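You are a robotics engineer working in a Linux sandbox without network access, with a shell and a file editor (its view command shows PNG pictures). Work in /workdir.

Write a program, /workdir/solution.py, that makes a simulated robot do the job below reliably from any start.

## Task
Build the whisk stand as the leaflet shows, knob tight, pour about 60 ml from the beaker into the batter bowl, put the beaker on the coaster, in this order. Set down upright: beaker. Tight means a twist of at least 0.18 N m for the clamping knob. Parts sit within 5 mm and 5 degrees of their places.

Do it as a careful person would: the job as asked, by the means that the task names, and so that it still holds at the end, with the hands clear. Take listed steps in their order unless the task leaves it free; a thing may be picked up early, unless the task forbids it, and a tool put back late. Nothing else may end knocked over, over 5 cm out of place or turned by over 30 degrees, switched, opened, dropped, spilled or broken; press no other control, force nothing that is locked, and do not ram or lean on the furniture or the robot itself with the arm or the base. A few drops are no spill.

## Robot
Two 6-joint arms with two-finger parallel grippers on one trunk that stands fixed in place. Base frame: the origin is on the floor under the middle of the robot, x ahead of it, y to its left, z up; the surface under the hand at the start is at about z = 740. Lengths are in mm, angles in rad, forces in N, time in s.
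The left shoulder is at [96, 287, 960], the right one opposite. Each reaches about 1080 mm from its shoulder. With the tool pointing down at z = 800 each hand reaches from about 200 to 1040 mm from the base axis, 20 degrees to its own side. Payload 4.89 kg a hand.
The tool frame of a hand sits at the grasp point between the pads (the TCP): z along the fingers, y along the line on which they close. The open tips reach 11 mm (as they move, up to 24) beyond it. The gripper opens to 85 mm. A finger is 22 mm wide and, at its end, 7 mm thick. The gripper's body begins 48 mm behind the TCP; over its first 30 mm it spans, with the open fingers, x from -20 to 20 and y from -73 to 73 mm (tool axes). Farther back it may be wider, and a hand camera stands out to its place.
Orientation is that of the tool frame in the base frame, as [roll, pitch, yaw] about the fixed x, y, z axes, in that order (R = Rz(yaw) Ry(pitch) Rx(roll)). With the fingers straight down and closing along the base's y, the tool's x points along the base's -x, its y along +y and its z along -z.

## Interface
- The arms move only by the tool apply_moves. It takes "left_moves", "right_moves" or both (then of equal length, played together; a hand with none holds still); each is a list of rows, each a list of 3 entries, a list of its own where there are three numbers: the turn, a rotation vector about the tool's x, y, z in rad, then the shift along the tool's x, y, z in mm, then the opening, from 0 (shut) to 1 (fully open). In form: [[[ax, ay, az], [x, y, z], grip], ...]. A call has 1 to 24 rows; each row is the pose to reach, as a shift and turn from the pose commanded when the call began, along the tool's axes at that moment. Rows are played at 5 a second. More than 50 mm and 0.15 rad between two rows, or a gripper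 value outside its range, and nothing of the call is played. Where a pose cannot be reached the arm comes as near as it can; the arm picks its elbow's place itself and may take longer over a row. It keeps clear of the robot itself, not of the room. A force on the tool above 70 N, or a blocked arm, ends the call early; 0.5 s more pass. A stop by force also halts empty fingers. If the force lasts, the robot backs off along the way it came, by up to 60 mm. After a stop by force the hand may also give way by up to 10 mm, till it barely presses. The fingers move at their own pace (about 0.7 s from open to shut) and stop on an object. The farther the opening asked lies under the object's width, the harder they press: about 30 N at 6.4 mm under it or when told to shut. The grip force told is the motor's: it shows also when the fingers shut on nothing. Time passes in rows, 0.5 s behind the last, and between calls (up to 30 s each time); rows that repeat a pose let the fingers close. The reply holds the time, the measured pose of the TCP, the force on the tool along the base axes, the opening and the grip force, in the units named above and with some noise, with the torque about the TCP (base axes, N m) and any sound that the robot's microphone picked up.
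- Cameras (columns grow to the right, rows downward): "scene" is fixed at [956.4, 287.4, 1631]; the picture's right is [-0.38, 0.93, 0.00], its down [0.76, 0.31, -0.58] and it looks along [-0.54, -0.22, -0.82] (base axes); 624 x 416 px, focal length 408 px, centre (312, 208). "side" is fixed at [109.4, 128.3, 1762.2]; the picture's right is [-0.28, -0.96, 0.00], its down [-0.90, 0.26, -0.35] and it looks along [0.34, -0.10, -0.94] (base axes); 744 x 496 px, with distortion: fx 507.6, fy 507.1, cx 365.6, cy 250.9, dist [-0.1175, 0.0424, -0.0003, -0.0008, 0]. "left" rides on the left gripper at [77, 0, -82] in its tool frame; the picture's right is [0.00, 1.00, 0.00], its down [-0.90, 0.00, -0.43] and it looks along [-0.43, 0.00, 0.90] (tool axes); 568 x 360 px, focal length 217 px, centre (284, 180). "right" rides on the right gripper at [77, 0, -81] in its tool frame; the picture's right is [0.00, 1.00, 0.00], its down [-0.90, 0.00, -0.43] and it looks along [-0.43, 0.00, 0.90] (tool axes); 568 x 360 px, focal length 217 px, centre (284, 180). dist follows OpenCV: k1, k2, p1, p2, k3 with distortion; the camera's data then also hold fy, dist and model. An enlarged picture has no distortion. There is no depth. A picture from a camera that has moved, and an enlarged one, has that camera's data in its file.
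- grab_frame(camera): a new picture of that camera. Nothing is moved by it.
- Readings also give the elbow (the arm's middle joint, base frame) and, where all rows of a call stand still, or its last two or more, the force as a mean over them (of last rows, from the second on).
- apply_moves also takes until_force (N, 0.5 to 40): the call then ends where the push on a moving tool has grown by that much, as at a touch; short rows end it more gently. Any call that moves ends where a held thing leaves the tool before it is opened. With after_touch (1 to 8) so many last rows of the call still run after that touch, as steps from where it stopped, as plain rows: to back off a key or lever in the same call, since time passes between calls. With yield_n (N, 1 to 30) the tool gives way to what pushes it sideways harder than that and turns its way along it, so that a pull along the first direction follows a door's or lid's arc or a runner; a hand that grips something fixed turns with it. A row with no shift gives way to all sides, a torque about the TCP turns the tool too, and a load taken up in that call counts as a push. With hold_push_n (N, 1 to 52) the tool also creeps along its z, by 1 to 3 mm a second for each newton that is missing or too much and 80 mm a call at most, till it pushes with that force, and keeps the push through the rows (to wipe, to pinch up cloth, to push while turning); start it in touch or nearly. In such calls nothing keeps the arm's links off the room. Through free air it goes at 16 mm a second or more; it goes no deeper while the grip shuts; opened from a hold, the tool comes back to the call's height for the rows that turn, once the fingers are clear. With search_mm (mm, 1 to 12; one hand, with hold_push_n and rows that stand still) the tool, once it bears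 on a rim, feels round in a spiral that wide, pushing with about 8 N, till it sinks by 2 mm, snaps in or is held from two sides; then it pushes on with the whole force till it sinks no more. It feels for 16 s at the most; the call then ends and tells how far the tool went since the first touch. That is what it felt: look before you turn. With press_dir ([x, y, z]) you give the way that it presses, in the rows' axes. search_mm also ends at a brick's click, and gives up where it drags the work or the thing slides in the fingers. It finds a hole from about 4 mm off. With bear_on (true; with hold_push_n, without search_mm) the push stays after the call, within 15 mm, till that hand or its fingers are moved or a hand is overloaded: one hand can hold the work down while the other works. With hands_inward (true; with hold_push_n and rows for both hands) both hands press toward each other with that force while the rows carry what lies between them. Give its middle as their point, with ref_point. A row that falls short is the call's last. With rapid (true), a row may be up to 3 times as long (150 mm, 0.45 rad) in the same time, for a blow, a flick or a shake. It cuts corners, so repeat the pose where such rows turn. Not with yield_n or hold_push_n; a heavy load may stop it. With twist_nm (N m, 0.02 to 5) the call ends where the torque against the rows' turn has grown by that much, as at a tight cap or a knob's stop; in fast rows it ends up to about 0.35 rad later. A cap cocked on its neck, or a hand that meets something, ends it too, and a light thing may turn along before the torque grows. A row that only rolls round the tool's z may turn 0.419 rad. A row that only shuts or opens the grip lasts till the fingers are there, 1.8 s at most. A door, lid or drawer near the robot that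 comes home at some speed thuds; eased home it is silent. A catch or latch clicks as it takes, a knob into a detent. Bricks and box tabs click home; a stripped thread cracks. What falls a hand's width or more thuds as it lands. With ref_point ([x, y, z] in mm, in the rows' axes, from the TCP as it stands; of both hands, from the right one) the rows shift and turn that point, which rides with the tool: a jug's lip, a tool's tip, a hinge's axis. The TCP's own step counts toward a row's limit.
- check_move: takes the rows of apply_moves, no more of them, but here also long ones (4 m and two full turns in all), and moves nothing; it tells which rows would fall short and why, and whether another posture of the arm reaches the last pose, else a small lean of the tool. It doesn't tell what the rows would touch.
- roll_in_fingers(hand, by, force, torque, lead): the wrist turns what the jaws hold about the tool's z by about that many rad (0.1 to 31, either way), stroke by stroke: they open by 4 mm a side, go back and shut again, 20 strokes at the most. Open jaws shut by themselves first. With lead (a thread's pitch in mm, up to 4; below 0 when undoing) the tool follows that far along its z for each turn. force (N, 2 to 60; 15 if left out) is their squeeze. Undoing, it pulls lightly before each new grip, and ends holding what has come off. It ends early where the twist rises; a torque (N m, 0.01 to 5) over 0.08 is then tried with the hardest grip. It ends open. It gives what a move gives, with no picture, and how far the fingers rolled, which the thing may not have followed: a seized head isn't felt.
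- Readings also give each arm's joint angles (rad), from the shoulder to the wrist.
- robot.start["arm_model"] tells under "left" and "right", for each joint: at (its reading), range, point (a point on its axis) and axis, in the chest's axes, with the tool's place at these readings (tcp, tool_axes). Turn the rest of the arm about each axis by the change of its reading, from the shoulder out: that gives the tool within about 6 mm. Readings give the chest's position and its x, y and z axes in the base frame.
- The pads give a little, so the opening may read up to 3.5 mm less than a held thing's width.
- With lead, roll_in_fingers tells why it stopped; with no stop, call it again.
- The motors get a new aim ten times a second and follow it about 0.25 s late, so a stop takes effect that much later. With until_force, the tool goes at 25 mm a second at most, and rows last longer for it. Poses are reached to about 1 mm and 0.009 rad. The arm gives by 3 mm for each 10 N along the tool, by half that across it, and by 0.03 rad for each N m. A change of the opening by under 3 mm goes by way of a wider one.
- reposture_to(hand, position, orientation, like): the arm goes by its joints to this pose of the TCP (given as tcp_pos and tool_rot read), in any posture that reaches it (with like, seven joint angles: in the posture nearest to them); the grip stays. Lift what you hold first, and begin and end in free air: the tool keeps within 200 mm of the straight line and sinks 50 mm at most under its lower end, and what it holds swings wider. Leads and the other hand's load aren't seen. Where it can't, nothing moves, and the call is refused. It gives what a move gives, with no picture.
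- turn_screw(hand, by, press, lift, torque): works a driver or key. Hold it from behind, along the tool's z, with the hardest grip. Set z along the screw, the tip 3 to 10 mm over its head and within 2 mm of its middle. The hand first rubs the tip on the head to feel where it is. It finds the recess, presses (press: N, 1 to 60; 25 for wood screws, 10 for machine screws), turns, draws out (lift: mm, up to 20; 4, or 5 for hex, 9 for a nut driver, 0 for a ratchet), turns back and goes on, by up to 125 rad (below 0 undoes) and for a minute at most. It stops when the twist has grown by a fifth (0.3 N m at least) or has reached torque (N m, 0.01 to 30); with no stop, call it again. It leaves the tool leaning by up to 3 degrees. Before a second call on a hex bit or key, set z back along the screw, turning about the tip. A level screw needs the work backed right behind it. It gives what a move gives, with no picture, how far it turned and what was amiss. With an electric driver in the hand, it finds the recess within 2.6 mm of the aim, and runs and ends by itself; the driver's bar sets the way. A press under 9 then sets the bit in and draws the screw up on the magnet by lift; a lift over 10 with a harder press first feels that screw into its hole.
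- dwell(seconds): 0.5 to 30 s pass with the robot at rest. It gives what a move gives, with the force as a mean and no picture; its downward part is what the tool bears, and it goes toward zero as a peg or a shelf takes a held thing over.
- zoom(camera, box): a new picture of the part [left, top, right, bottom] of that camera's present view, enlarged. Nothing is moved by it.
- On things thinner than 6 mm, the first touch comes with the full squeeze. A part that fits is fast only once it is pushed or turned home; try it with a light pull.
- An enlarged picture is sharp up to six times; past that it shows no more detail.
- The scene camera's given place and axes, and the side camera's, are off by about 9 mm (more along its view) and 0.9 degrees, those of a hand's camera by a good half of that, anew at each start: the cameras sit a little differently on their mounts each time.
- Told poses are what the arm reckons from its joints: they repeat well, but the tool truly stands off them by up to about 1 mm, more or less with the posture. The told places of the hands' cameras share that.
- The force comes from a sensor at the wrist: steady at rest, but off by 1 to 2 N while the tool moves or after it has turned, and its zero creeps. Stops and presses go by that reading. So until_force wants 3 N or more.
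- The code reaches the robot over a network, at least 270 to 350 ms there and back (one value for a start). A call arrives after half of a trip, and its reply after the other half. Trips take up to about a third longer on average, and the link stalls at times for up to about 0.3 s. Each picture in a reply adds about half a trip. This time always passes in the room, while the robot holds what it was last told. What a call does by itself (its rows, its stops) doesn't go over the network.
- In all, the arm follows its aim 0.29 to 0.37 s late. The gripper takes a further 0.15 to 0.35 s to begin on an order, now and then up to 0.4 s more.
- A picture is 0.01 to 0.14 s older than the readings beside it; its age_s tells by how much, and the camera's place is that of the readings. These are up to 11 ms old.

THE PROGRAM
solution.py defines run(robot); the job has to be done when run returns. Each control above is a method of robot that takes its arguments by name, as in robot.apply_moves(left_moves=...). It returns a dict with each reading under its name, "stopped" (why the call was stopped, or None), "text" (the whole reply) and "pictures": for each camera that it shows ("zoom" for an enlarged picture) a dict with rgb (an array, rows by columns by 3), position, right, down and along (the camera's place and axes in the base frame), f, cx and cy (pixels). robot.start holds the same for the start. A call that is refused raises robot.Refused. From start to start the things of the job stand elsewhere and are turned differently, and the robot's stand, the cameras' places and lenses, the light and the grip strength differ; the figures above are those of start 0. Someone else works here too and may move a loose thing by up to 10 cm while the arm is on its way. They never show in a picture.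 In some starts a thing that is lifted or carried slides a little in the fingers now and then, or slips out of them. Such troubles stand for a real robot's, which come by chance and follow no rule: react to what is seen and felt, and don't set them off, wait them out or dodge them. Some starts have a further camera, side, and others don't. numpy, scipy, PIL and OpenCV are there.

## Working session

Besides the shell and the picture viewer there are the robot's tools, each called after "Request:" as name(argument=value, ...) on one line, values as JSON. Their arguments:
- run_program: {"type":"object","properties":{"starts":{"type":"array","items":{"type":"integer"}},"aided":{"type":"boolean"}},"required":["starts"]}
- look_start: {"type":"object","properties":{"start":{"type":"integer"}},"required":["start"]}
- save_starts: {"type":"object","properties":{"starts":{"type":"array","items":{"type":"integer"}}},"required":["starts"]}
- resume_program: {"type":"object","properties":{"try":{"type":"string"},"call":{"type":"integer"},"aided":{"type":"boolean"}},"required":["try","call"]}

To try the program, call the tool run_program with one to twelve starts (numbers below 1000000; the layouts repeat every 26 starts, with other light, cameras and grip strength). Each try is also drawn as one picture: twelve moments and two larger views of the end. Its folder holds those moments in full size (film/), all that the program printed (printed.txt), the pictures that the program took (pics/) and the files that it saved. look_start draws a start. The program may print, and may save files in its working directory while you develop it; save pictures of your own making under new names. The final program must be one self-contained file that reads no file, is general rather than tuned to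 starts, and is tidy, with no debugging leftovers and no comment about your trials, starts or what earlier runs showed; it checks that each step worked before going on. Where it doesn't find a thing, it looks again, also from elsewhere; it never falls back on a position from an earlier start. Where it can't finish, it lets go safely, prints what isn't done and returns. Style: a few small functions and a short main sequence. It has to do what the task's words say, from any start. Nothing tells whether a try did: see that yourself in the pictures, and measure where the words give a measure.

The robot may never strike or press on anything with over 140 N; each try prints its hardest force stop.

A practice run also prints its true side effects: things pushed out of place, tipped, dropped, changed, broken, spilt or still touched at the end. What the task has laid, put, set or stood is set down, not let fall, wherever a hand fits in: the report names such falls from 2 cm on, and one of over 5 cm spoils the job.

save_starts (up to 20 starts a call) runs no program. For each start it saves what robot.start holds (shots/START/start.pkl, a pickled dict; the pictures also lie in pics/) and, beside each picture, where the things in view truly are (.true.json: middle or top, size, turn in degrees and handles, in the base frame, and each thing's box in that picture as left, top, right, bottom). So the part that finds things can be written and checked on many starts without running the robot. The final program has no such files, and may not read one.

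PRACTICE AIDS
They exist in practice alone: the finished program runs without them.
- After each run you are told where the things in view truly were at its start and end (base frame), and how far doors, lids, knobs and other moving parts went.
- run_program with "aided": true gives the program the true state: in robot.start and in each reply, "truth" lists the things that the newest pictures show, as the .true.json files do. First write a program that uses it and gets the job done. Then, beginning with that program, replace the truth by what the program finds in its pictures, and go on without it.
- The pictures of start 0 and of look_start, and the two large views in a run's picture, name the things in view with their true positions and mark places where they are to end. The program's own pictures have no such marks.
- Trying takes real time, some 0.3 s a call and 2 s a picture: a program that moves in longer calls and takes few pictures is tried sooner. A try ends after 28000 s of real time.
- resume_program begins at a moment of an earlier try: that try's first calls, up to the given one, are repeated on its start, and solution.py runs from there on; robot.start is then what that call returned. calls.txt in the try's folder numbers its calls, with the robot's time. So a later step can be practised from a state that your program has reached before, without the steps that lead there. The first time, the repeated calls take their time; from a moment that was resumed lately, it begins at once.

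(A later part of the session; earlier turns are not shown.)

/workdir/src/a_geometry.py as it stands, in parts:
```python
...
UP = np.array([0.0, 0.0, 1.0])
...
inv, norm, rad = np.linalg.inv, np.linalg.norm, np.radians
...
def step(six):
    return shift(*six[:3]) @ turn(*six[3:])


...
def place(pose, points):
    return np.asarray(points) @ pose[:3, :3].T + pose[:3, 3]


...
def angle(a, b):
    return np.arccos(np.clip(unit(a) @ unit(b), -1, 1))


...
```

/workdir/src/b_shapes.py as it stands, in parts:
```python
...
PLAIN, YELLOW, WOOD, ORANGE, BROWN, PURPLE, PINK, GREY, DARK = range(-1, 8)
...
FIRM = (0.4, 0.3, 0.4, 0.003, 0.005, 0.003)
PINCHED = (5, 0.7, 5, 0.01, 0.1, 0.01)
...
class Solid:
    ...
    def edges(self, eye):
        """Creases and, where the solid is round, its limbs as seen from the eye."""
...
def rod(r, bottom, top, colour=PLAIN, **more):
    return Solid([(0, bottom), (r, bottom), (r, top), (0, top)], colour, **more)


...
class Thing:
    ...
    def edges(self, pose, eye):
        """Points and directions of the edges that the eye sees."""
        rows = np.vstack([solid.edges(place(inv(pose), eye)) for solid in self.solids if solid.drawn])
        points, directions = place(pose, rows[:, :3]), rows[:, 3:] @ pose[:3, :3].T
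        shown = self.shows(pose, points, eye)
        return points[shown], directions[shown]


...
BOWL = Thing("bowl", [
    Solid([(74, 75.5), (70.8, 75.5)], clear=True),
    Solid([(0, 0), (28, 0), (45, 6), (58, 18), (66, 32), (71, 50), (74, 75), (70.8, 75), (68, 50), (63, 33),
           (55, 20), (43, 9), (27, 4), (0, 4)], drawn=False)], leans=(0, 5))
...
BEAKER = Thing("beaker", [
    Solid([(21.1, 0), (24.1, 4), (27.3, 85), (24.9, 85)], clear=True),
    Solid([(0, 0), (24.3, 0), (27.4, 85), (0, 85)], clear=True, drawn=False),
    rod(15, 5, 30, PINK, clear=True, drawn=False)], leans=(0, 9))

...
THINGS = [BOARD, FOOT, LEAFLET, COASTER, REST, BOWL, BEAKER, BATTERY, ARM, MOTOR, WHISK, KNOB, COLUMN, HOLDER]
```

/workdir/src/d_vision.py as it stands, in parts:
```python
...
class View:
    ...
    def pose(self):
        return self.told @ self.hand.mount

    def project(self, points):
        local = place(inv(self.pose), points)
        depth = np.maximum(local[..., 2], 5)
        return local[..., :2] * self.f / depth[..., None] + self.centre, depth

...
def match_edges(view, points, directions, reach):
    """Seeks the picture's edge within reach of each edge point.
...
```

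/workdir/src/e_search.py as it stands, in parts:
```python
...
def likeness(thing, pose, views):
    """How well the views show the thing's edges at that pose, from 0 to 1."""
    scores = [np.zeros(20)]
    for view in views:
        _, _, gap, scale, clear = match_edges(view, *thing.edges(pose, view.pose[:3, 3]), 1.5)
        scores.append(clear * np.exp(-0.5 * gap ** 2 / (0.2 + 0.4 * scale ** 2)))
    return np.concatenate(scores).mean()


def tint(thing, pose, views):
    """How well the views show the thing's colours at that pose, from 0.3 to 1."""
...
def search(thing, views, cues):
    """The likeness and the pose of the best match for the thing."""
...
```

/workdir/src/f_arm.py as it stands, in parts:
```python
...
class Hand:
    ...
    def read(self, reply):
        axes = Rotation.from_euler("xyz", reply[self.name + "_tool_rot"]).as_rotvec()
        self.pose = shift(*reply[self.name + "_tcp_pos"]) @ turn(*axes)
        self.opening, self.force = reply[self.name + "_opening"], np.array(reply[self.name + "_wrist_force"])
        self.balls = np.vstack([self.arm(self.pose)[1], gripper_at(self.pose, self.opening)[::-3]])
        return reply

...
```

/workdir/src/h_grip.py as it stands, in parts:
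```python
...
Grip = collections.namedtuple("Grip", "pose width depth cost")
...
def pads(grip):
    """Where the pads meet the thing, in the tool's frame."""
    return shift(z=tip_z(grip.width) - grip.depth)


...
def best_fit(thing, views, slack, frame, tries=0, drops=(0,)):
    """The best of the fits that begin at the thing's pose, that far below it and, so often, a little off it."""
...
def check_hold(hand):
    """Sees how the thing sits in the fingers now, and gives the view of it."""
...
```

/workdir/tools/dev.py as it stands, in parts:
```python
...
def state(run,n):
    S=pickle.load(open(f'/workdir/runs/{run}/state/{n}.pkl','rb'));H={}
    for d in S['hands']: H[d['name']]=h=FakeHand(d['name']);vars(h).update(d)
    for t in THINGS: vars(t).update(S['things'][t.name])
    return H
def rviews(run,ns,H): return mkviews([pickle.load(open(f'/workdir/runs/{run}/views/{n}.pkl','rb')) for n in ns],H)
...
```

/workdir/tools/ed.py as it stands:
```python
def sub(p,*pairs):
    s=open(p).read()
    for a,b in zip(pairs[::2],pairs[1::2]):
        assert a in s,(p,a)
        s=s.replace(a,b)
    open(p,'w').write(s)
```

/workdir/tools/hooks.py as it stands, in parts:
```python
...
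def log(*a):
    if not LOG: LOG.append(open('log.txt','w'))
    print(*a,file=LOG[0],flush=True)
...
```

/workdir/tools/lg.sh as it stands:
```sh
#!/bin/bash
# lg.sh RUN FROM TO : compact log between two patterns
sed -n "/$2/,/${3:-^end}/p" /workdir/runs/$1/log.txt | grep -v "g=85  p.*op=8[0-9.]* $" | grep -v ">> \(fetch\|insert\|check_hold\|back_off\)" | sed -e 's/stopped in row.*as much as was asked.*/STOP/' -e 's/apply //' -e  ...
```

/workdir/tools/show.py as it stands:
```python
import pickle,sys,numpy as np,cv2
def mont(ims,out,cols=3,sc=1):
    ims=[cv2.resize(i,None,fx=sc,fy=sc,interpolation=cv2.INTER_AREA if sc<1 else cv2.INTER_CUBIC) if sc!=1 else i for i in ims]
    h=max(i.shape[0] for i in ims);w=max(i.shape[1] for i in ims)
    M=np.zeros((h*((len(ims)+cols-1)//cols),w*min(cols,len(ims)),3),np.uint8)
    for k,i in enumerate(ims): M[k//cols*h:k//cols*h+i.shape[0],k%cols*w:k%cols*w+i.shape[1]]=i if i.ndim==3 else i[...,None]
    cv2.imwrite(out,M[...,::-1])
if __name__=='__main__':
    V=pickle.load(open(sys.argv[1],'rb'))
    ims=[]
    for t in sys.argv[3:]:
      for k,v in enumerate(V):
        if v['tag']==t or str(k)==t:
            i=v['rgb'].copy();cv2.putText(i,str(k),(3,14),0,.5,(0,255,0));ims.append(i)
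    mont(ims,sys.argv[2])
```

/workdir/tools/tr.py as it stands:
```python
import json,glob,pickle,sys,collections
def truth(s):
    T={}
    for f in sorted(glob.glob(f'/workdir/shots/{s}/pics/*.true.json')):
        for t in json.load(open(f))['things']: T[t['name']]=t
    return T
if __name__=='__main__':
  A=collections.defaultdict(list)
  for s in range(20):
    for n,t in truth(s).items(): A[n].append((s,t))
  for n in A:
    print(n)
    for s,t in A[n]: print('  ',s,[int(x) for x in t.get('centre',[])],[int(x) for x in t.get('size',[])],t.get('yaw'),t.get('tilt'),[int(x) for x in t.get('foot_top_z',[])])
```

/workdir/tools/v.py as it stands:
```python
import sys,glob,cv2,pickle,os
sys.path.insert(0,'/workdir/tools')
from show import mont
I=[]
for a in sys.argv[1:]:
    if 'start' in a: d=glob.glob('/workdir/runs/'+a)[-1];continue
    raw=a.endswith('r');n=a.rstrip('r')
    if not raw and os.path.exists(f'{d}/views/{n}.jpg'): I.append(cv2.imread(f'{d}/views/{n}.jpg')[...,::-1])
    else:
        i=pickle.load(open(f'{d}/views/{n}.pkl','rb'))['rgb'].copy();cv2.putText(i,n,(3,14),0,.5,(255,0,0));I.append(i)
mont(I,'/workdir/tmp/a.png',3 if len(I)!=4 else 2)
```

View /workdir/tmp/a.png

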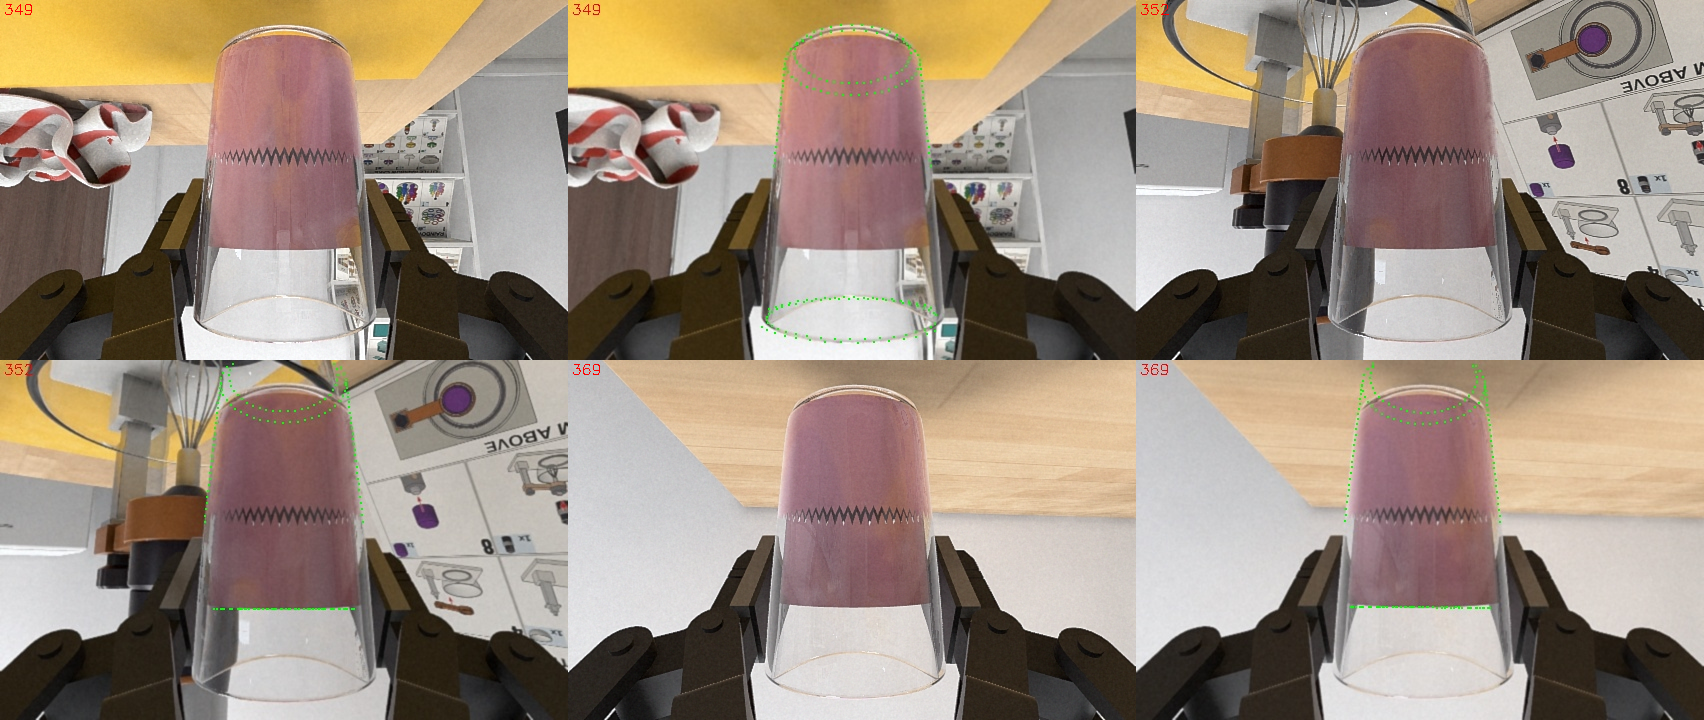

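```bash
cd /workdir && cat tmp/h1.py; cat tmp/t1.py; ls runs | tail -30; du -sh runs; df -h . | tail -1
```

```text
exec(open('/workdir/tools/dev.py').read())
import re
cv2.setNumThreads(1)
rng=np.random.default_rng(0)
for r in sys.argv[1:]:
    L=open(f'/workdir/runs/{r}/log.txt').read().splitlines();seen=set()
    for i,l in enumerate(L):
        if '>> check_hold' not in l: continue
        n=int(re.search(r'v\[(\d+)\]',L[i-1])[1])
        H=state(r,n);V=rviews(r,[n],H);h=[h for h in H.values() if h.held][0];t={t.name:t for t in THINGS}[h.held];g=Grip(*h.pinch)
        if t in seen and t is not BEAKER: continue
        seen.add(t)
        ref=h.pose@h.hold;pads=h.pose@shift(z=tip_z(g.width)-g.depth);sl=RIM_HELD if t is BOWL else PINCHED
        true=place(ref,t.middle)-np.array(re.search(r'err \[(.*?)\]',l)[1].split(),float)
        out=[];t0=time.process_time()
        for k in range(5):
            a=rng.uniform(0,6.3);m=[0,6,10,10,14][k];t.pose=pads@step([m*np.cos(a)*(t is not BOWL),0,m*np.sin(a),0,rng.choice([-1,1])*m*.013,0])@inv(pads)@ref
            f=best_fit(t,V,FIRM,pads);p=best_fit(t,V,sl,pads,30)
            out.append(f'{likeness(t,f,V):.2f}>{likeness(t,p,V):.2f} e{norm(place(p,t.middle)-true):4.1f} t{np.degrees(angle(p[:3,2],UP)):4.1f}')
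        print(r[-2:],n,t.name[:6].ljust(6),re.search(r'tilt \S+/(\S+)',l)[1],' | '.join(out),f'{(time.process_time()-t0)/5:.1f}s',flush=True)
exec(open('/workdir/tools/dev.py').read())
cv2.setNumThreads(1)
for s in sys.argv[1:]:
    P=pickle.load(open(sorted(glob.glob(f'runs/00[5789]_start{s}/views.pkl'))[0],'rb'))[:12]
    H={h:FakeHand(h) for h in('right','left')};V=mkviews(P,H);T=truth(s)
    for t in THINGS:t.pose=None
    t0=time.time();tour=lambda *a:V
    survey(list(H.values()));print(s,six(H['right'].mount),six(H['left'].mount),round(time.time()-t0,1))
    out=''
    for t in THINGS:
        g=T.get(NAMES[t.name])
        if t.pose is None: out+=' %s NONE'%t.name;continue
        e=norm(t.centre-g['centre']) if g and t not in(LEAFLET,HOLDER) else 0;dt=abs(np.degrees(angle(t.pose[:3,2],UP))-g['tilt']) if g and t is not LEAFLET else 0
        out+=' %s %.2f#%d%s'%(t.name[-5:],likeness(t,t.pose,V),t.rank,'(%.0f,%.0f)!!'%(e,dt) if e>3 or dt>4 else '')
    print(out,flush=True)
    pickle.dump(({h:H[h].mount for h in H},{t.name:t.pose for t in THINGS}),open(f'tmp/found{s}.pkl','wb'))
007_start6
007_start7
008_start0
009_start0
010_start0
011_start0
012_start0
013_start0
014_start0
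015_start0
016_start0
017_start0
018_start0
019_start0
020_start0
021_start0
022_start0
023_start0
024_start1
024_start14
024_start2
024_start5
025_start13
025_start16
025_start17
025_start19
025_start2
025_start3
025_start6
025_start9
2.0G	runs
/dev/vda        252G  3.6G   78G   5% /
```

```bash
cd /workdir && cat > tmp/h2.py <<'E'
# replay every check_hold of the runs (as it was, and with a made-up slide) and tell the ones that end off the truth
exec(open('/workdir/tools/dev.py').read())
import re
cv2.setNumThreads(1)
only=os.environ.get('T');stat=collections.defaultdict(list)
for r in sys.argv[1:]:
    L=open(f'/workdir/runs/{r}/log.txt').read().splitlines()
    for i,l in enumerate(L):
        if '>> check_hold' not in l: continue
        n=int(re.search(r'v\[(\d+)\]',L[i-1])[1]);rng=np.random.default_rng(n)
        H=state(r,n);V=rviews(r,[n],H);h=[h for h in H.values() if h.held][0];t=h.held={t.name:t for t in THINGS}[h.held];g=h.pinch=Grip(*h.pinch)
        if only and t.name not in only: continue
        logged=np.array(re.search(r'hold \[([^\']*?)\]',l)[1].split(),float);logged[3:]=rad(logged[3:])
        true=place(h.pose@step(logged),t.middle)-np.array(re.search(r'err \[(.*?)\]',l)[1].split(),float);tilt=float(re.search(r'tilt \S+/(\S+)',l)[1])
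        close_view=lambda *a:V[0];h0=h.hold
        for m in (0,7):
            a=rng.uniform(0,6.3);h.hold=pads(g)@step([m*np.cos(a)*(t is not BOWL),0,m*np.sin(a),0,rng.choice([-1,1])*m*.013,0])@inv(pads(g))@h0
            check_hold(h);e=t.centre-true;dt=np.degrees(angle(t.pose[:3,2],UP))-tilt;lk=likeness(t,t.pose,V)
            stat[t.name,m].append((norm(e),abs(dt),lk))
            if norm(e)>4.5 or abs(dt)>3.5: print(r,n,t.name,'m',m,e,f'dt {dt:.1f} like {lk:.2f}',flush=True)
for k in sorted(stat): a=np.array(stat[k]);print(k,len(a),'mean',a.mean(0),'max',a.max(0)[:2],'minlike',a[:,2].min().round(2))
E
(time T=beaker python3 tmp/h2.py 024_start1 024_start14 024_start5 025_start2 025_start3 > tmp/o1.txt) 2>&1 | grep real & T=beaker python3 tmp/h2.py 025_start16 025_start17 025_start6 025_start9 > tmp/o2.txt; wait; cat tmp/o1.txt tmp/o2.txt
```

```text
real	0m37.669s
024_start14 246 beaker m 7 [  1.69 -12.33   4.53] dt 20.4 like 0.33
024_start5 219 beaker m 7 [ -1.08  -0.39 -14.94] dt 2.8 like 0.32
('beaker', 0) 22 mean [2.21 1.29 0.37] max [3.2  2.84] minlike 0.29
('beaker', 7) 22 mean [3.13 2.04 0.38] max [14.98 20.38] minlike 0.32
025_start16 323 beaker m 0 [ -3.4    6.32 -18.08] dt 0.0 like 0.36
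025_start16 323 beaker m 7 [ -0.04   1.73 -18.04] dt 0.8 like 0.44
025_start9 352 beaker m 0 [  0.95  -1.19 -16.23] dt 6.4 like 0.43
025_start9 352 beaker m 7 [  0.88  -1.11 -16.23] dt 6.4 like 0.43
025_start9 369 beaker m 0 [  0.98   0.63 -16.24] dt 6.3 like 0.37
025_start9 369 beaker m 7 [ 21.45   2.23 -14.05] dt 6.5 like 0.39
025_start9 416 beaker m 0 [  1.9   -0.85 -15.81] dt 6.3 like 0.41
025_start9 416 beaker m 7 [  2.01  -0.9  -15.82] dt 6.3 like 0.41
('beaker', 0) 22 mean [4.89 1.79 0.37] max [19.45  6.4 ] minlike 0.32
('beaker', 7) 22 mean [5.29 1.93 0.39] max [25.73  6.49] minlike 0.35
```

```bash
cd /workdir && cp -r src /tmp/src_025 && python3 - <<'E'
exec(open('tools/ed.py').read())
sub('src/e_search.py','''        _, _, gap, scale, clear = match_edges(view, *thing.edges(pose, view.pose[:3, 3]), 1.5)
        scores.append(clear * np.exp(-0.5 * gap ** 2 / (0.2 + 0.4 * scale ** 2)))
''','''        points, _, gap, scale, clear = match_edges(view, *thing.edges(pose, view.pose[:3, 3]), 1.5)
        pixel = view.project(points)[0] @ [1, 1j]
        crowd = np.maximum(1 - abs(pixel[:, None] - pixel) * scale / 3, 0).sum(0)
        scores.append(clear * np.exp(-0.5 * gap ** 2 / (0.2 + 0.4 * scale ** 2)))
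        weights.append(1 / crowd)
''','''    scores = [np.zeros(20)]
''','''    scores, weights = [[0]], [[12]]
''','''    return np.concatenate(scores).mean()


def tint''','''    return np.average(np.concatenate(scores), weights=np.concatenate(weights))


def tint''')
sub('src/b_shapes.py','rod(15, 5, 30, PINK, clear=True, drawn=False)','rod(20, 5, 22, PINK, drawn=False)')
E
cat > tmp/hb.sh <<'E'
python3 tmp/h2.py 024_start1 024_start14 024_start5 025_start2 025_start3 024_start2 > tmp/o1.txt & python3 tmp/h2.py 025_start16 025_start17 025_start6 025_start9 025_start13 025_start19 > tmp/o2.txt; wait; cat tmp/o1.txt tmp/o2.txt
E
T=beaker bash tmp/hb.sh
```

```text
024_start1 271 beaker m 0 [ 1.19 -0.37  0.97] dt -3.6 like 0.37
('beaker', 0) 22 mean [2.2  1.38 0.44] max [3.24 3.61] minlike 0.37
('beaker', 7) 22 mean [2.12 1.   0.47] max [3.12 3.06] minlike 0.41
025_start16 323 beaker m 0 [ -3.4    6.32 -18.08] dt 0.0 like 0.38
025_start16 323 beaker m 7 [  0.     1.64 -18.05] dt 0.6 like 0.44
025_start9 352 beaker m 0 [  0.95  -1.19 -16.23] dt 6.4 like 0.46
025_start9 352 beaker m 7 [-1.91  1.86  1.85] dt 4.2 like 0.49
025_start9 369 beaker m 0 [  0.99   0.64 -16.24] dt 6.3 like 0.38
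025_start9 369 beaker m 7 [  0.31   0.36 -16.34] dt 6.3 like 0.39
025_start9 416 beaker m 0 [  1.89  -0.85 -15.82] dt 6.3 like 0.44
025_start9 416 beaker m 7 [  1.94  -0.86 -15.82] dt 6.3 like 0.44
('beaker', 0) 22 mean [4.89 1.79 0.44] max [19.45  6.4 ] minlike 0.38
('beaker', 7) 22 mean [4.32 1.8  0.46] max [18.13  6.32] minlike 0.39
```

```bash
cd /workdir && cat >> tools/dev.py <<'E'
def scored(t,pose,v,sc=2):
    im=cv2.resize(np.clip(v.rgb,0,255).astype(np.uint8),None,fx=sc,fy=sc,interpolation=cv2.INTER_CUBIC)
    p,_,gap,scale,clear=match_edges(v,*t.edges(pose,v.pose[:3,3]),1.5);s=clear*np.exp(-0.5*gap**2/(0.2+0.4*scale**2))
    for (u,w),k in zip((v.project(p)[0]+.5)*sc-.5,s): cv2.circle(im,(int(u),int(w)),2,(int(255*(1-k)),int(255*k),0),-1)
    cv2.putText(im,f'{likeness(t,pose,[v]):.2f} {tint(t,pose,[v]):.2f}',(3,22),0,.8,(255,0,0),2);return im
E
cat > tmp/p.py <<'E'
exec(open('/workdir/tools/dev.py').read())
I=[]
for r,n in(('025_start9',369),('025_start16',323)):
    H=state(r,n);V=rviews(r,[n],H);h=[h for h in H.values() if h.held][0];g=Grip(*h.pinch);BEAKER.pose=h.pose@h.hold
    p=best_fit(BEAKER,V,FIRM,h.pose@pads(g));I.append(scored(BEAKER,p,V[0])[:,300:850])
    p=best_fit(BEAKER,V,PINCHED,h.pose@pads(g),50,range(0,45,5));I.append(scored(BEAKER,p,V[0])[:,300:850]);print(likeness(BEAKER,p,V),tint(BEAKER,p,V))
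    p=best_fit(BEAKER,V,FIRM,h.pose@pads(g));print(likeness(BEAKER,p,V),tint(BEAKER,p,V))
mont(I,'/workdir/tmp/a.png',4)
E
python3 tmp/p.py
```

```text
0.42789587457787076 1
0.37808456239275906 1
0.4423815603333348 0.9619247813174066
0.37792689509934185 0.9760189632574716
```

View /workdir/tmp/a.png

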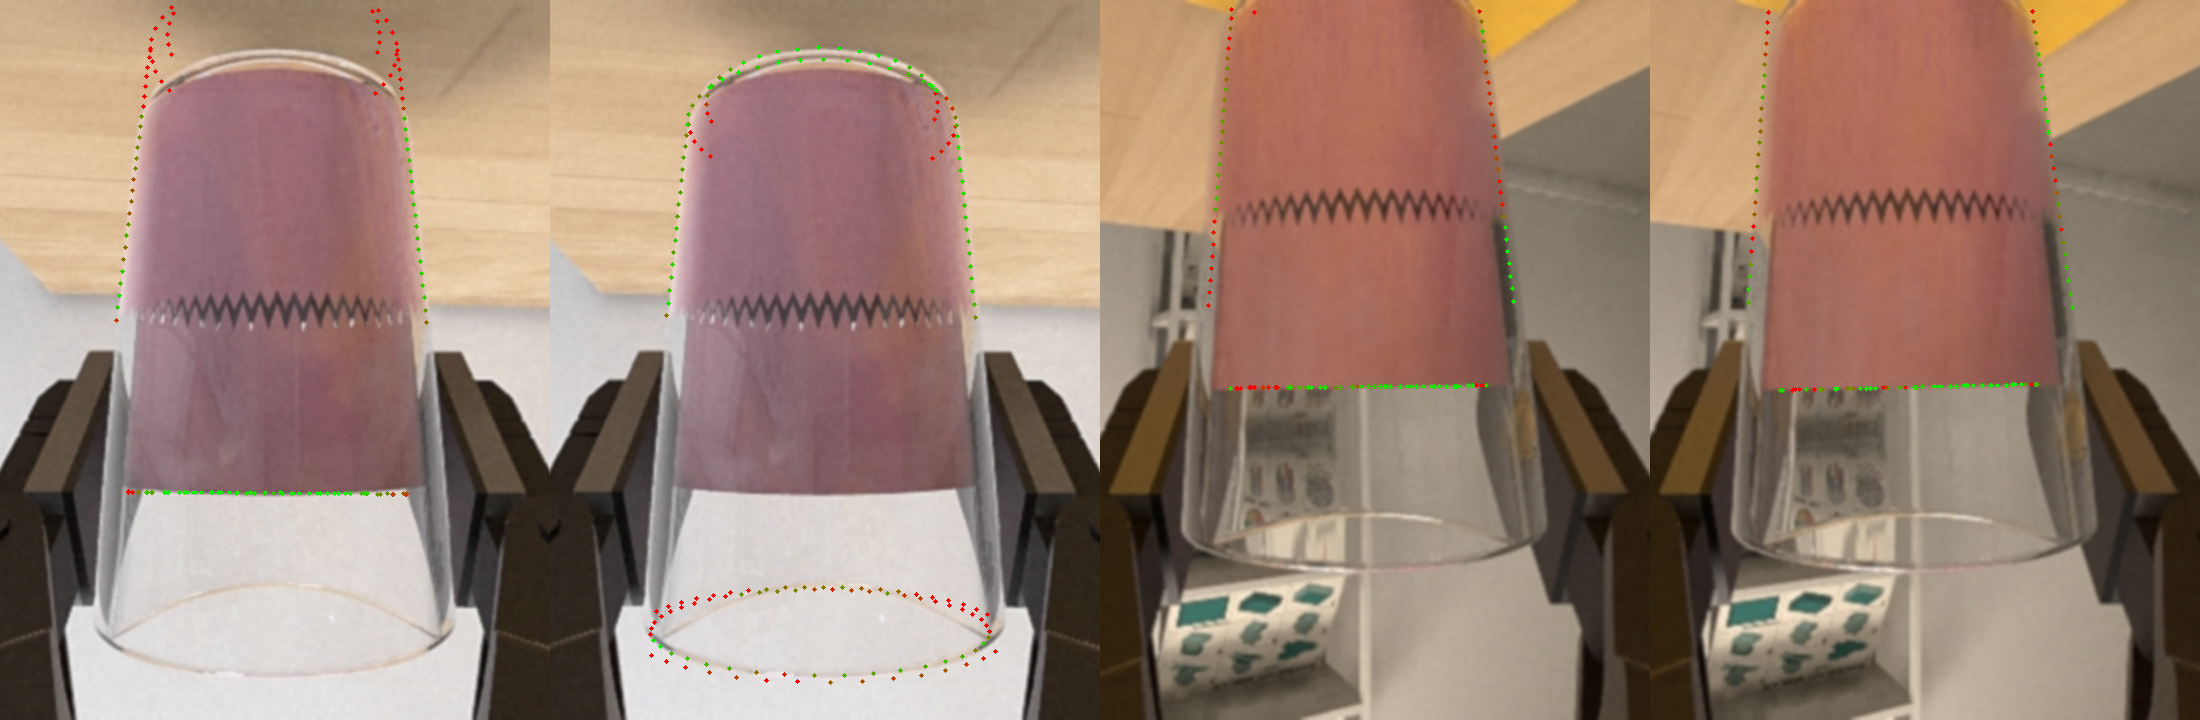

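```bash
cd /workdir && sed -i 's/H=state(r,n);V=rviews/H=state(r,n-1);V=rviews/' tmp/h2.py && T=beaker bash tmp/hb.sh; tools/lg.sh 025_start16 "flatten_coaster" "" 200 | head -22; python3 tools/v.py 025_start16 319 320 321 322 323 2>&1 | tail -1
```

```text
024_start1 271 beaker m 0 [ 1.09 -0.31  0.98] dt -3.6 like 0.37
('beaker', 0) 22 mean [2.12 1.32 0.44] max [3.22 3.61] minlike 0.36
('beaker', 7) 22 mean [2.13 1.05 0.47] max [3.32 3.1 ] minlike 0.4
025_start16 323 beaker m 0 [ -3.39   6.3  -18.08] dt 0.0 like 0.38
025_start16 323 beaker m 7 [ -3.38   6.28 -18.08] dt 0.0 like 0.38
025_start9 352 beaker m 0 [-1.79  1.96  1.83] dt 4.0 like 0.49
025_start9 352 beaker m 7 [-1.87  1.9   1.84] dt 4.1 like 0.49
('beaker', 0) 22 mean [3.1  0.99 0.43] max [19.45  4.04] minlike 0.36
('beaker', 7) 22 mean [3.26 1.5  0.46] max [19.44  4.13] minlike 0.38
>> flatten_coaster [] cpu 0.0 
>> choose ['beaker'] cpu 7.2 left grip [ 0.23 -0.38 62.35 -124.66 69.79 60.8 ] w 53 open 79
 fit beaker v[315, 317] like 0.49 moved [ 0.1 -0.2 -0.32 0.61 0.29 -2.88] at [412.21 456.54 750.51] err [0.97 0.5 1.01] tilt 0.3/0
#318 1004s l n=8 g=79 p=[411.7, 456.5, 858.0] F=[-0.9, -5.2, -5.9] op=78.8 
 fit beaker v[315, 317, 319] like 0.45 moved [ 0.09 -0.04 -0.01 -0.06 -0.06 -1.68] at [412.34 456.44 750.5 ] err [1.05 0.46 1. ] tilt 0.4/0
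#320 1008s l n=4 g=79 {8} p=[412.0, 456.1, 813.1] F=[0.0, -0.2, -0.1] op=78.8 
#321 1010s l n=2 g=0 p=[411.9, 456.2, 813.1] F=[-0.3, 0.0, -0.1] op=53.3 
#322 1013s l n=7 g=0 p=[412.0, 456.0, 843.2] F=[-0.5, 0.1, -2.5] op=53.6 
 fit beaker v[323] like 0.14 moved [-0.14 -0.23 -0.2 0.04 -0.03 -0.05] at [412.71 456.34 780.84] err [-0.61 -0.69 15.34] tilt 0.4/1
 fit beaker v[323] like 0.36 moved [21.56 -0.49 26.24 0.4 -0.65 -0.49] at [410.09 463.94 747.43] err [ -3.4 6.31 -18.08] tilt 1.0/1
#324 1017s l n=18 g=0 {4} p=[412.4, 456.4, 826.4] F=[-0.1, -0.2, -0.8] op=53.6 STOP
#325 1019s l n=2 g=73 p=[412.4, 456.4, 826.5] F=[-0.2, -0.3, 0.0] op=73.4 
#326 1021s l n=4 g=73 p=[412.1, 456.3, 881.1] F=[0.1, 0.0, -0.2] op=73.4 
!! fetch the beaker slid in the fingers
!! pour the beaker slid in the fingers
#327 1027s l n=7 g=73 {25} p=[412.3, 456.0, 1000.0] F=[-0.3, -0.9, -0.3] op=73.4 
>> choose ['beaker'] cpu 4.3 left grip [ 0.28 -0.34 62.35 -131.36 61.52 64.07] w 53 open 79
 fit beaker v[329, 331] like 0.22 moved [ 4.22 -6.03 7.86 -0.58 0.75 -1.54] at [414.16 457.88 738.48] err [ 0.22 -0.31 -10.02] tilt 0.2/0
!! fetch the beaker is not where it was
!! pour the beaker is not where it was
#332 1044s l n=8 g=85 {25} p=[363.0, 389.7, 1000.3] F=[-0.8, -0.2, -0.8] op=85.3 
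>> find [] cpu 11.0 
FileNotFoundError: [Errno 2] No such file or directory: '/workdir/runs/025_start16/views/320.pkl'
```

```bash
cd /workdir && python3 tools/v.py 025_start13 158r 160r 162r 193r 195r 197r; tools/lg.sh 025_start13 "choose \['knob" "" 200 | head -40; tools/lg.sh 025_start19 "choose \['knob" "" 200 | head -30
```

```text
>> choose ['knob'] cpu 0.1 right grip [ 0. 0. 33.9 155.88 -90. 0. ] w 30 open 56
 fit knob v[120, 122] like 0.63 moved [ 1.1 0.56 0.37 -0.6 -3.99 2.37] at [ 301.67 -234.03 785.01] err [1.44 1.02 1.5 ] tilt 1.0/0
#123 331s r n=8 g=56 p=[300.5, -233.8, 863.7] F=[-4.5, 0.3, -0.8] op=56.4 
 fit knob v[120, 122, 124] like 0.45 moved [-0.11 0.05 -0.04 0.19 0.65 -0.04] at [ 301.42 -233.94 784.96] err [1.34 1.06 1.46] tilt 0.4/0
#125 336s r n=4 g=56 {8} p=[301.7, -234.1, 819.4] F=[0.1, 0.5, 0.2] op=56.4 
#126 338s r n=2 g=0 p=[301.8, -234.1, 819.4] F=[0.0, 0.5, 0.2] op=28.9 
#127 340s r n=7 g=0 p=[301.8, -234.1, 849.4] F=[-0.2, 0.2, -0.9] op=28.9 
 fit knob v[128] like 0.17 moved [-0.01 -0.16 -0.01 0.01 -0.01 0. ] at [ 301.51 -233.76 814.98] err [ 0.43 -0.75 1.47] tilt 0.4/0
 fit knob v[128] like 0.37 moved [-0.06 -1.35 -0.04 0.06 -0.23 -0.32] at [ 302.04 -232.67 815. ] err [0.99 0.3 1.5 ] tilt 0.3/0
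#129 344s r n=24 g=0 p=[347.9, -199.0, 980.4] F=[0.2, 0.1, -0.3] op=0.0 heard: thud | stopped in row 9 (right hand): the held thing left the tool; the commanded pose is now the measured one
!! mount the knob slipped out
#130 347s r n=4 g=0 {25} p=[347.4, -200.2, 1030.3] F=[0.6, 0.5, -0.6] op=0.0 
>> find [] cpu 10.8 
 knob [ 320.36 -227.81 783.11 -11.75 8.93 29.53] 0.48 err [ 1.56 1.11 -2.79] tilt 14.6/70
>> choose ['knob'] cpu 0.1 left grip [ 0. 0. 33.9 155.88 90. 0. ] w 30 open 56
 fit knob v[158, 160] like 0.25 moved [ -0.12 0.83 2.07 -16.32 12.96 -3.48] at [ 317.42 -230.03 787.06] err [ 1.44 1.95 -0.72] tilt 35.2/70
#161 440s l n=8 g=56 p=[328.6, -213.6, 860.0] F=[-3.4, 1.4, -5.3] op=56.4 
 fit knob v[158, 160, 162] like 0.14 moved [ -0.9 -0.24 3.14 -27.51 21.06 -7.82] at [ 312.72 -233.04 796.09] err [0.53 1.71 2.41] tilt 69.8/70
!! fetch the knob is not where it was
!! mount the knob is not where it was
#163 448s l n=9 g=56 {25} p=[328.2, -213.2, 999.7] F=[-0.4, -0.2, -0.2] op=56.4 
>> find [] cpu 10.7 
 knob [ 318.97 -228.36 783.14 -12.58 13.75 25.52] 0.52 err [ 1.22 0.91 -3. ] tilt 18.5/70
>> choose ['knob'] cpu 0.1 left grip [ 0. 0. 33.9 155.88 90. 0. ] w 30 open 56
 fit knob v[193, 195] like 0.33 moved [-0.51 1.99 0.33 11.43 -8.08 -9.27] at [ 319.88 -223.68 782.87] err [ 0.71 2.9 -2.67] tilt 4.6/70
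#196 548s l n=9 g=56 p=[322.4, -222.0, 862.1] F=[0.0, 0.3, -1.5] op=56.4 
 fit knob v[193, 195, 197] like 0.12 moved [ 0.57 0.36 0.89 0.02 -2.17 -1.23] at [ 320.91 -223.3 783.74] err [ 1.28 3.25 -1.78] tilt 3.1/70
!! fetch the knob is not where it was
!! mount the knob is not where it was
#198 556s l n=8 g=56 {25} p=[322.2, -221.7, 999.7] F=[-0.1, -0.1, 0.0] op=56.4 
>> find [] cpu 12.2 
 knob [ 320.21 -225.58 783. -2.11 8.37 43.66] 0.45 err [ 1.68 1.5 -2.63] tilt 8.4/70
>> choose ['knob'] cpu 0.1 left grip [ 0. 0. 33.9 155.88 90. 0. ] w 30 open 56
 fit knob v[226, 229] like 0.27 moved [ 0.5 1.4 4.28 -15.23 6.68 -16.57] at [ 318.62 -226.65 788.2 ] err [2.18 2.9 1.65] tilt 23.7/70
#230 654s l n=7 g=56 p=[328.5, -217.1, 865.3] F=[-0.2, 0.0, 1.4] op=56.4 
 fit knob v[226, 229, 231] like 0.25 moved [ -2.74 -2.5 -1.76 -29.76 20.31 -4.13] at [ 312.19 -233.54 791.52] err [-0.56 0.4 -0.11] tilt 59.3/70
!! fetch the knob is not where it was
!! mount the knob is not where it was
#232 662s l n=8 g=56 {25} p=[328.1, -217.1, 999.4] F=[-0.2, -0.3, -0.8] op=56.4 
>> find [] cpu 11.3 
>> choose ['knob'] cpu 0.1 right grip [ 0. 0. 33.9 0. 180. 0. ] w 30 open 56
 fit knob v[107, 109] like 0.48 moved [-0.26 -0.07 1.03 -0.31 0.94 0.3 ] at [ 374. -335.88 785.03] err [0. 0.13 1.53] tilt 0.0/0
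#110 292s r n=8 g=56 p=[374.7, -335.9, 864.0] F=[-1.7, 1.1, 0.2] op=56.4 
 fit knob v[107, 109, 111] like 0.44 moved [-0.03 -0.07 0.02 0.06 0.18 -0.16] at [ 373.93 -335.94 785.05] err [-0.02 0.06 1.55] tilt 0.2/0
#112 296s r n=4 g=56 {8} p=[374.1, -335.4, 818.8] F=[0.1, -0.5, -1.0] op=56.4 
#113 298s r n=2 g=0 p=[374.1, -335.4, 818.8] F=[0.0, -0.2, -1.0] op=28.8 
#114 300s r n=6 g=0 p=[374.0, -335.5, 848.4] F=[0.5, -0.4, -0.5] op=0.0 
!! fetch the knob slipped out
!! mount the knob slipped out
#115 301s r n=9 g=0 {25} p=[374.1, -335.5, 848.4] F=[0.5, -0.1, 0.3] op=0.0 stopped in row 1 (right hand): the held thing left the tool; the commanded pose is now the measured one
>> find [] cpu 11.0 
 knob [ 344.52 -386.22 741.37 -1.45 7.39 10.13] 0.60 err [ 0.09 0.24 -6.23] tilt 7.5/180
>> choose ['knob'] cpu 0.0 None
!! fetch the knob cannot be taken
!! mount the knob cannot be taken
>> find [] cpu 10.2 
 knob [ 343.41 -386.23 740.97 -0.79 11.11 11.28] 0.61 err [-0.21 0.19 -6.76] tilt 11.1/180
>> choose ['knob'] cpu 0.0 None
!! fetch the knob cannot be taken
!! mount the knob cannot be taken
>> find [] cpu 10.6 
 knob [ 344.39 -385.03 740.9 2.27 7.09 6.96] 0.56 err [-0.05 0.58 -6.71] tilt 7.4/180
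>> choose ['knob'] cpu 0.0 None
!! fetch the knob cannot be taken
!! mount the knob cannot be taken
>> find [] cpu 11.3 
 knob [ 344.78 -386.86 741.18 -2.99 6.51 9.88] 0.60 err [ 0.13 -0.08 -6.42] tilt 7.2/180
>> choose ['knob'] cpu 0.0 None
!! fetch the knob cannot be taken
!! mount the knob cannot be taken
```

View /workdir/tmp/a.png

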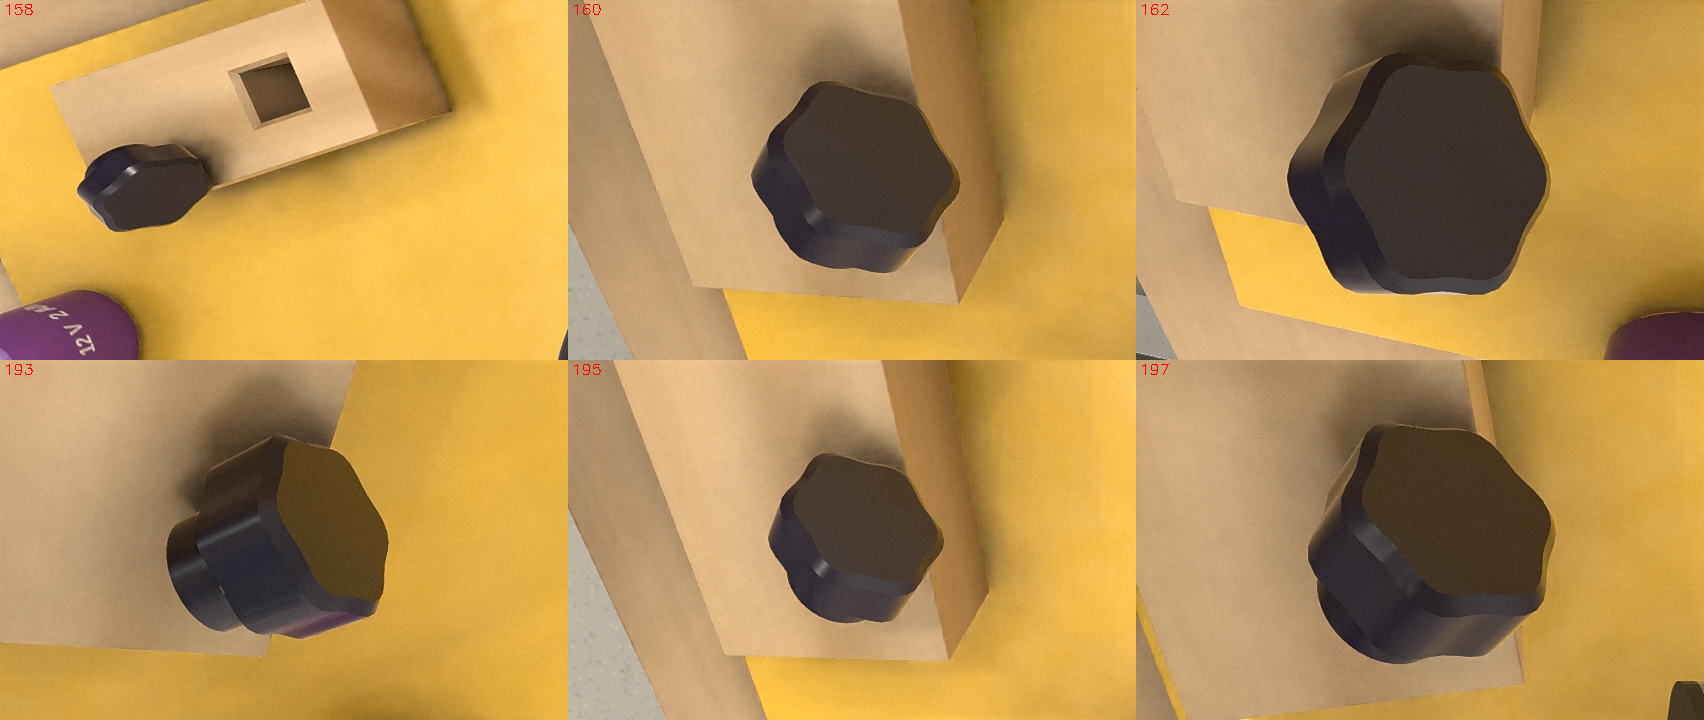

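```bash
cd /workdir && python3 tools/v.py 025_start13 124 128 128r 025_start19 111 107 109
```

```text
(no output)
```

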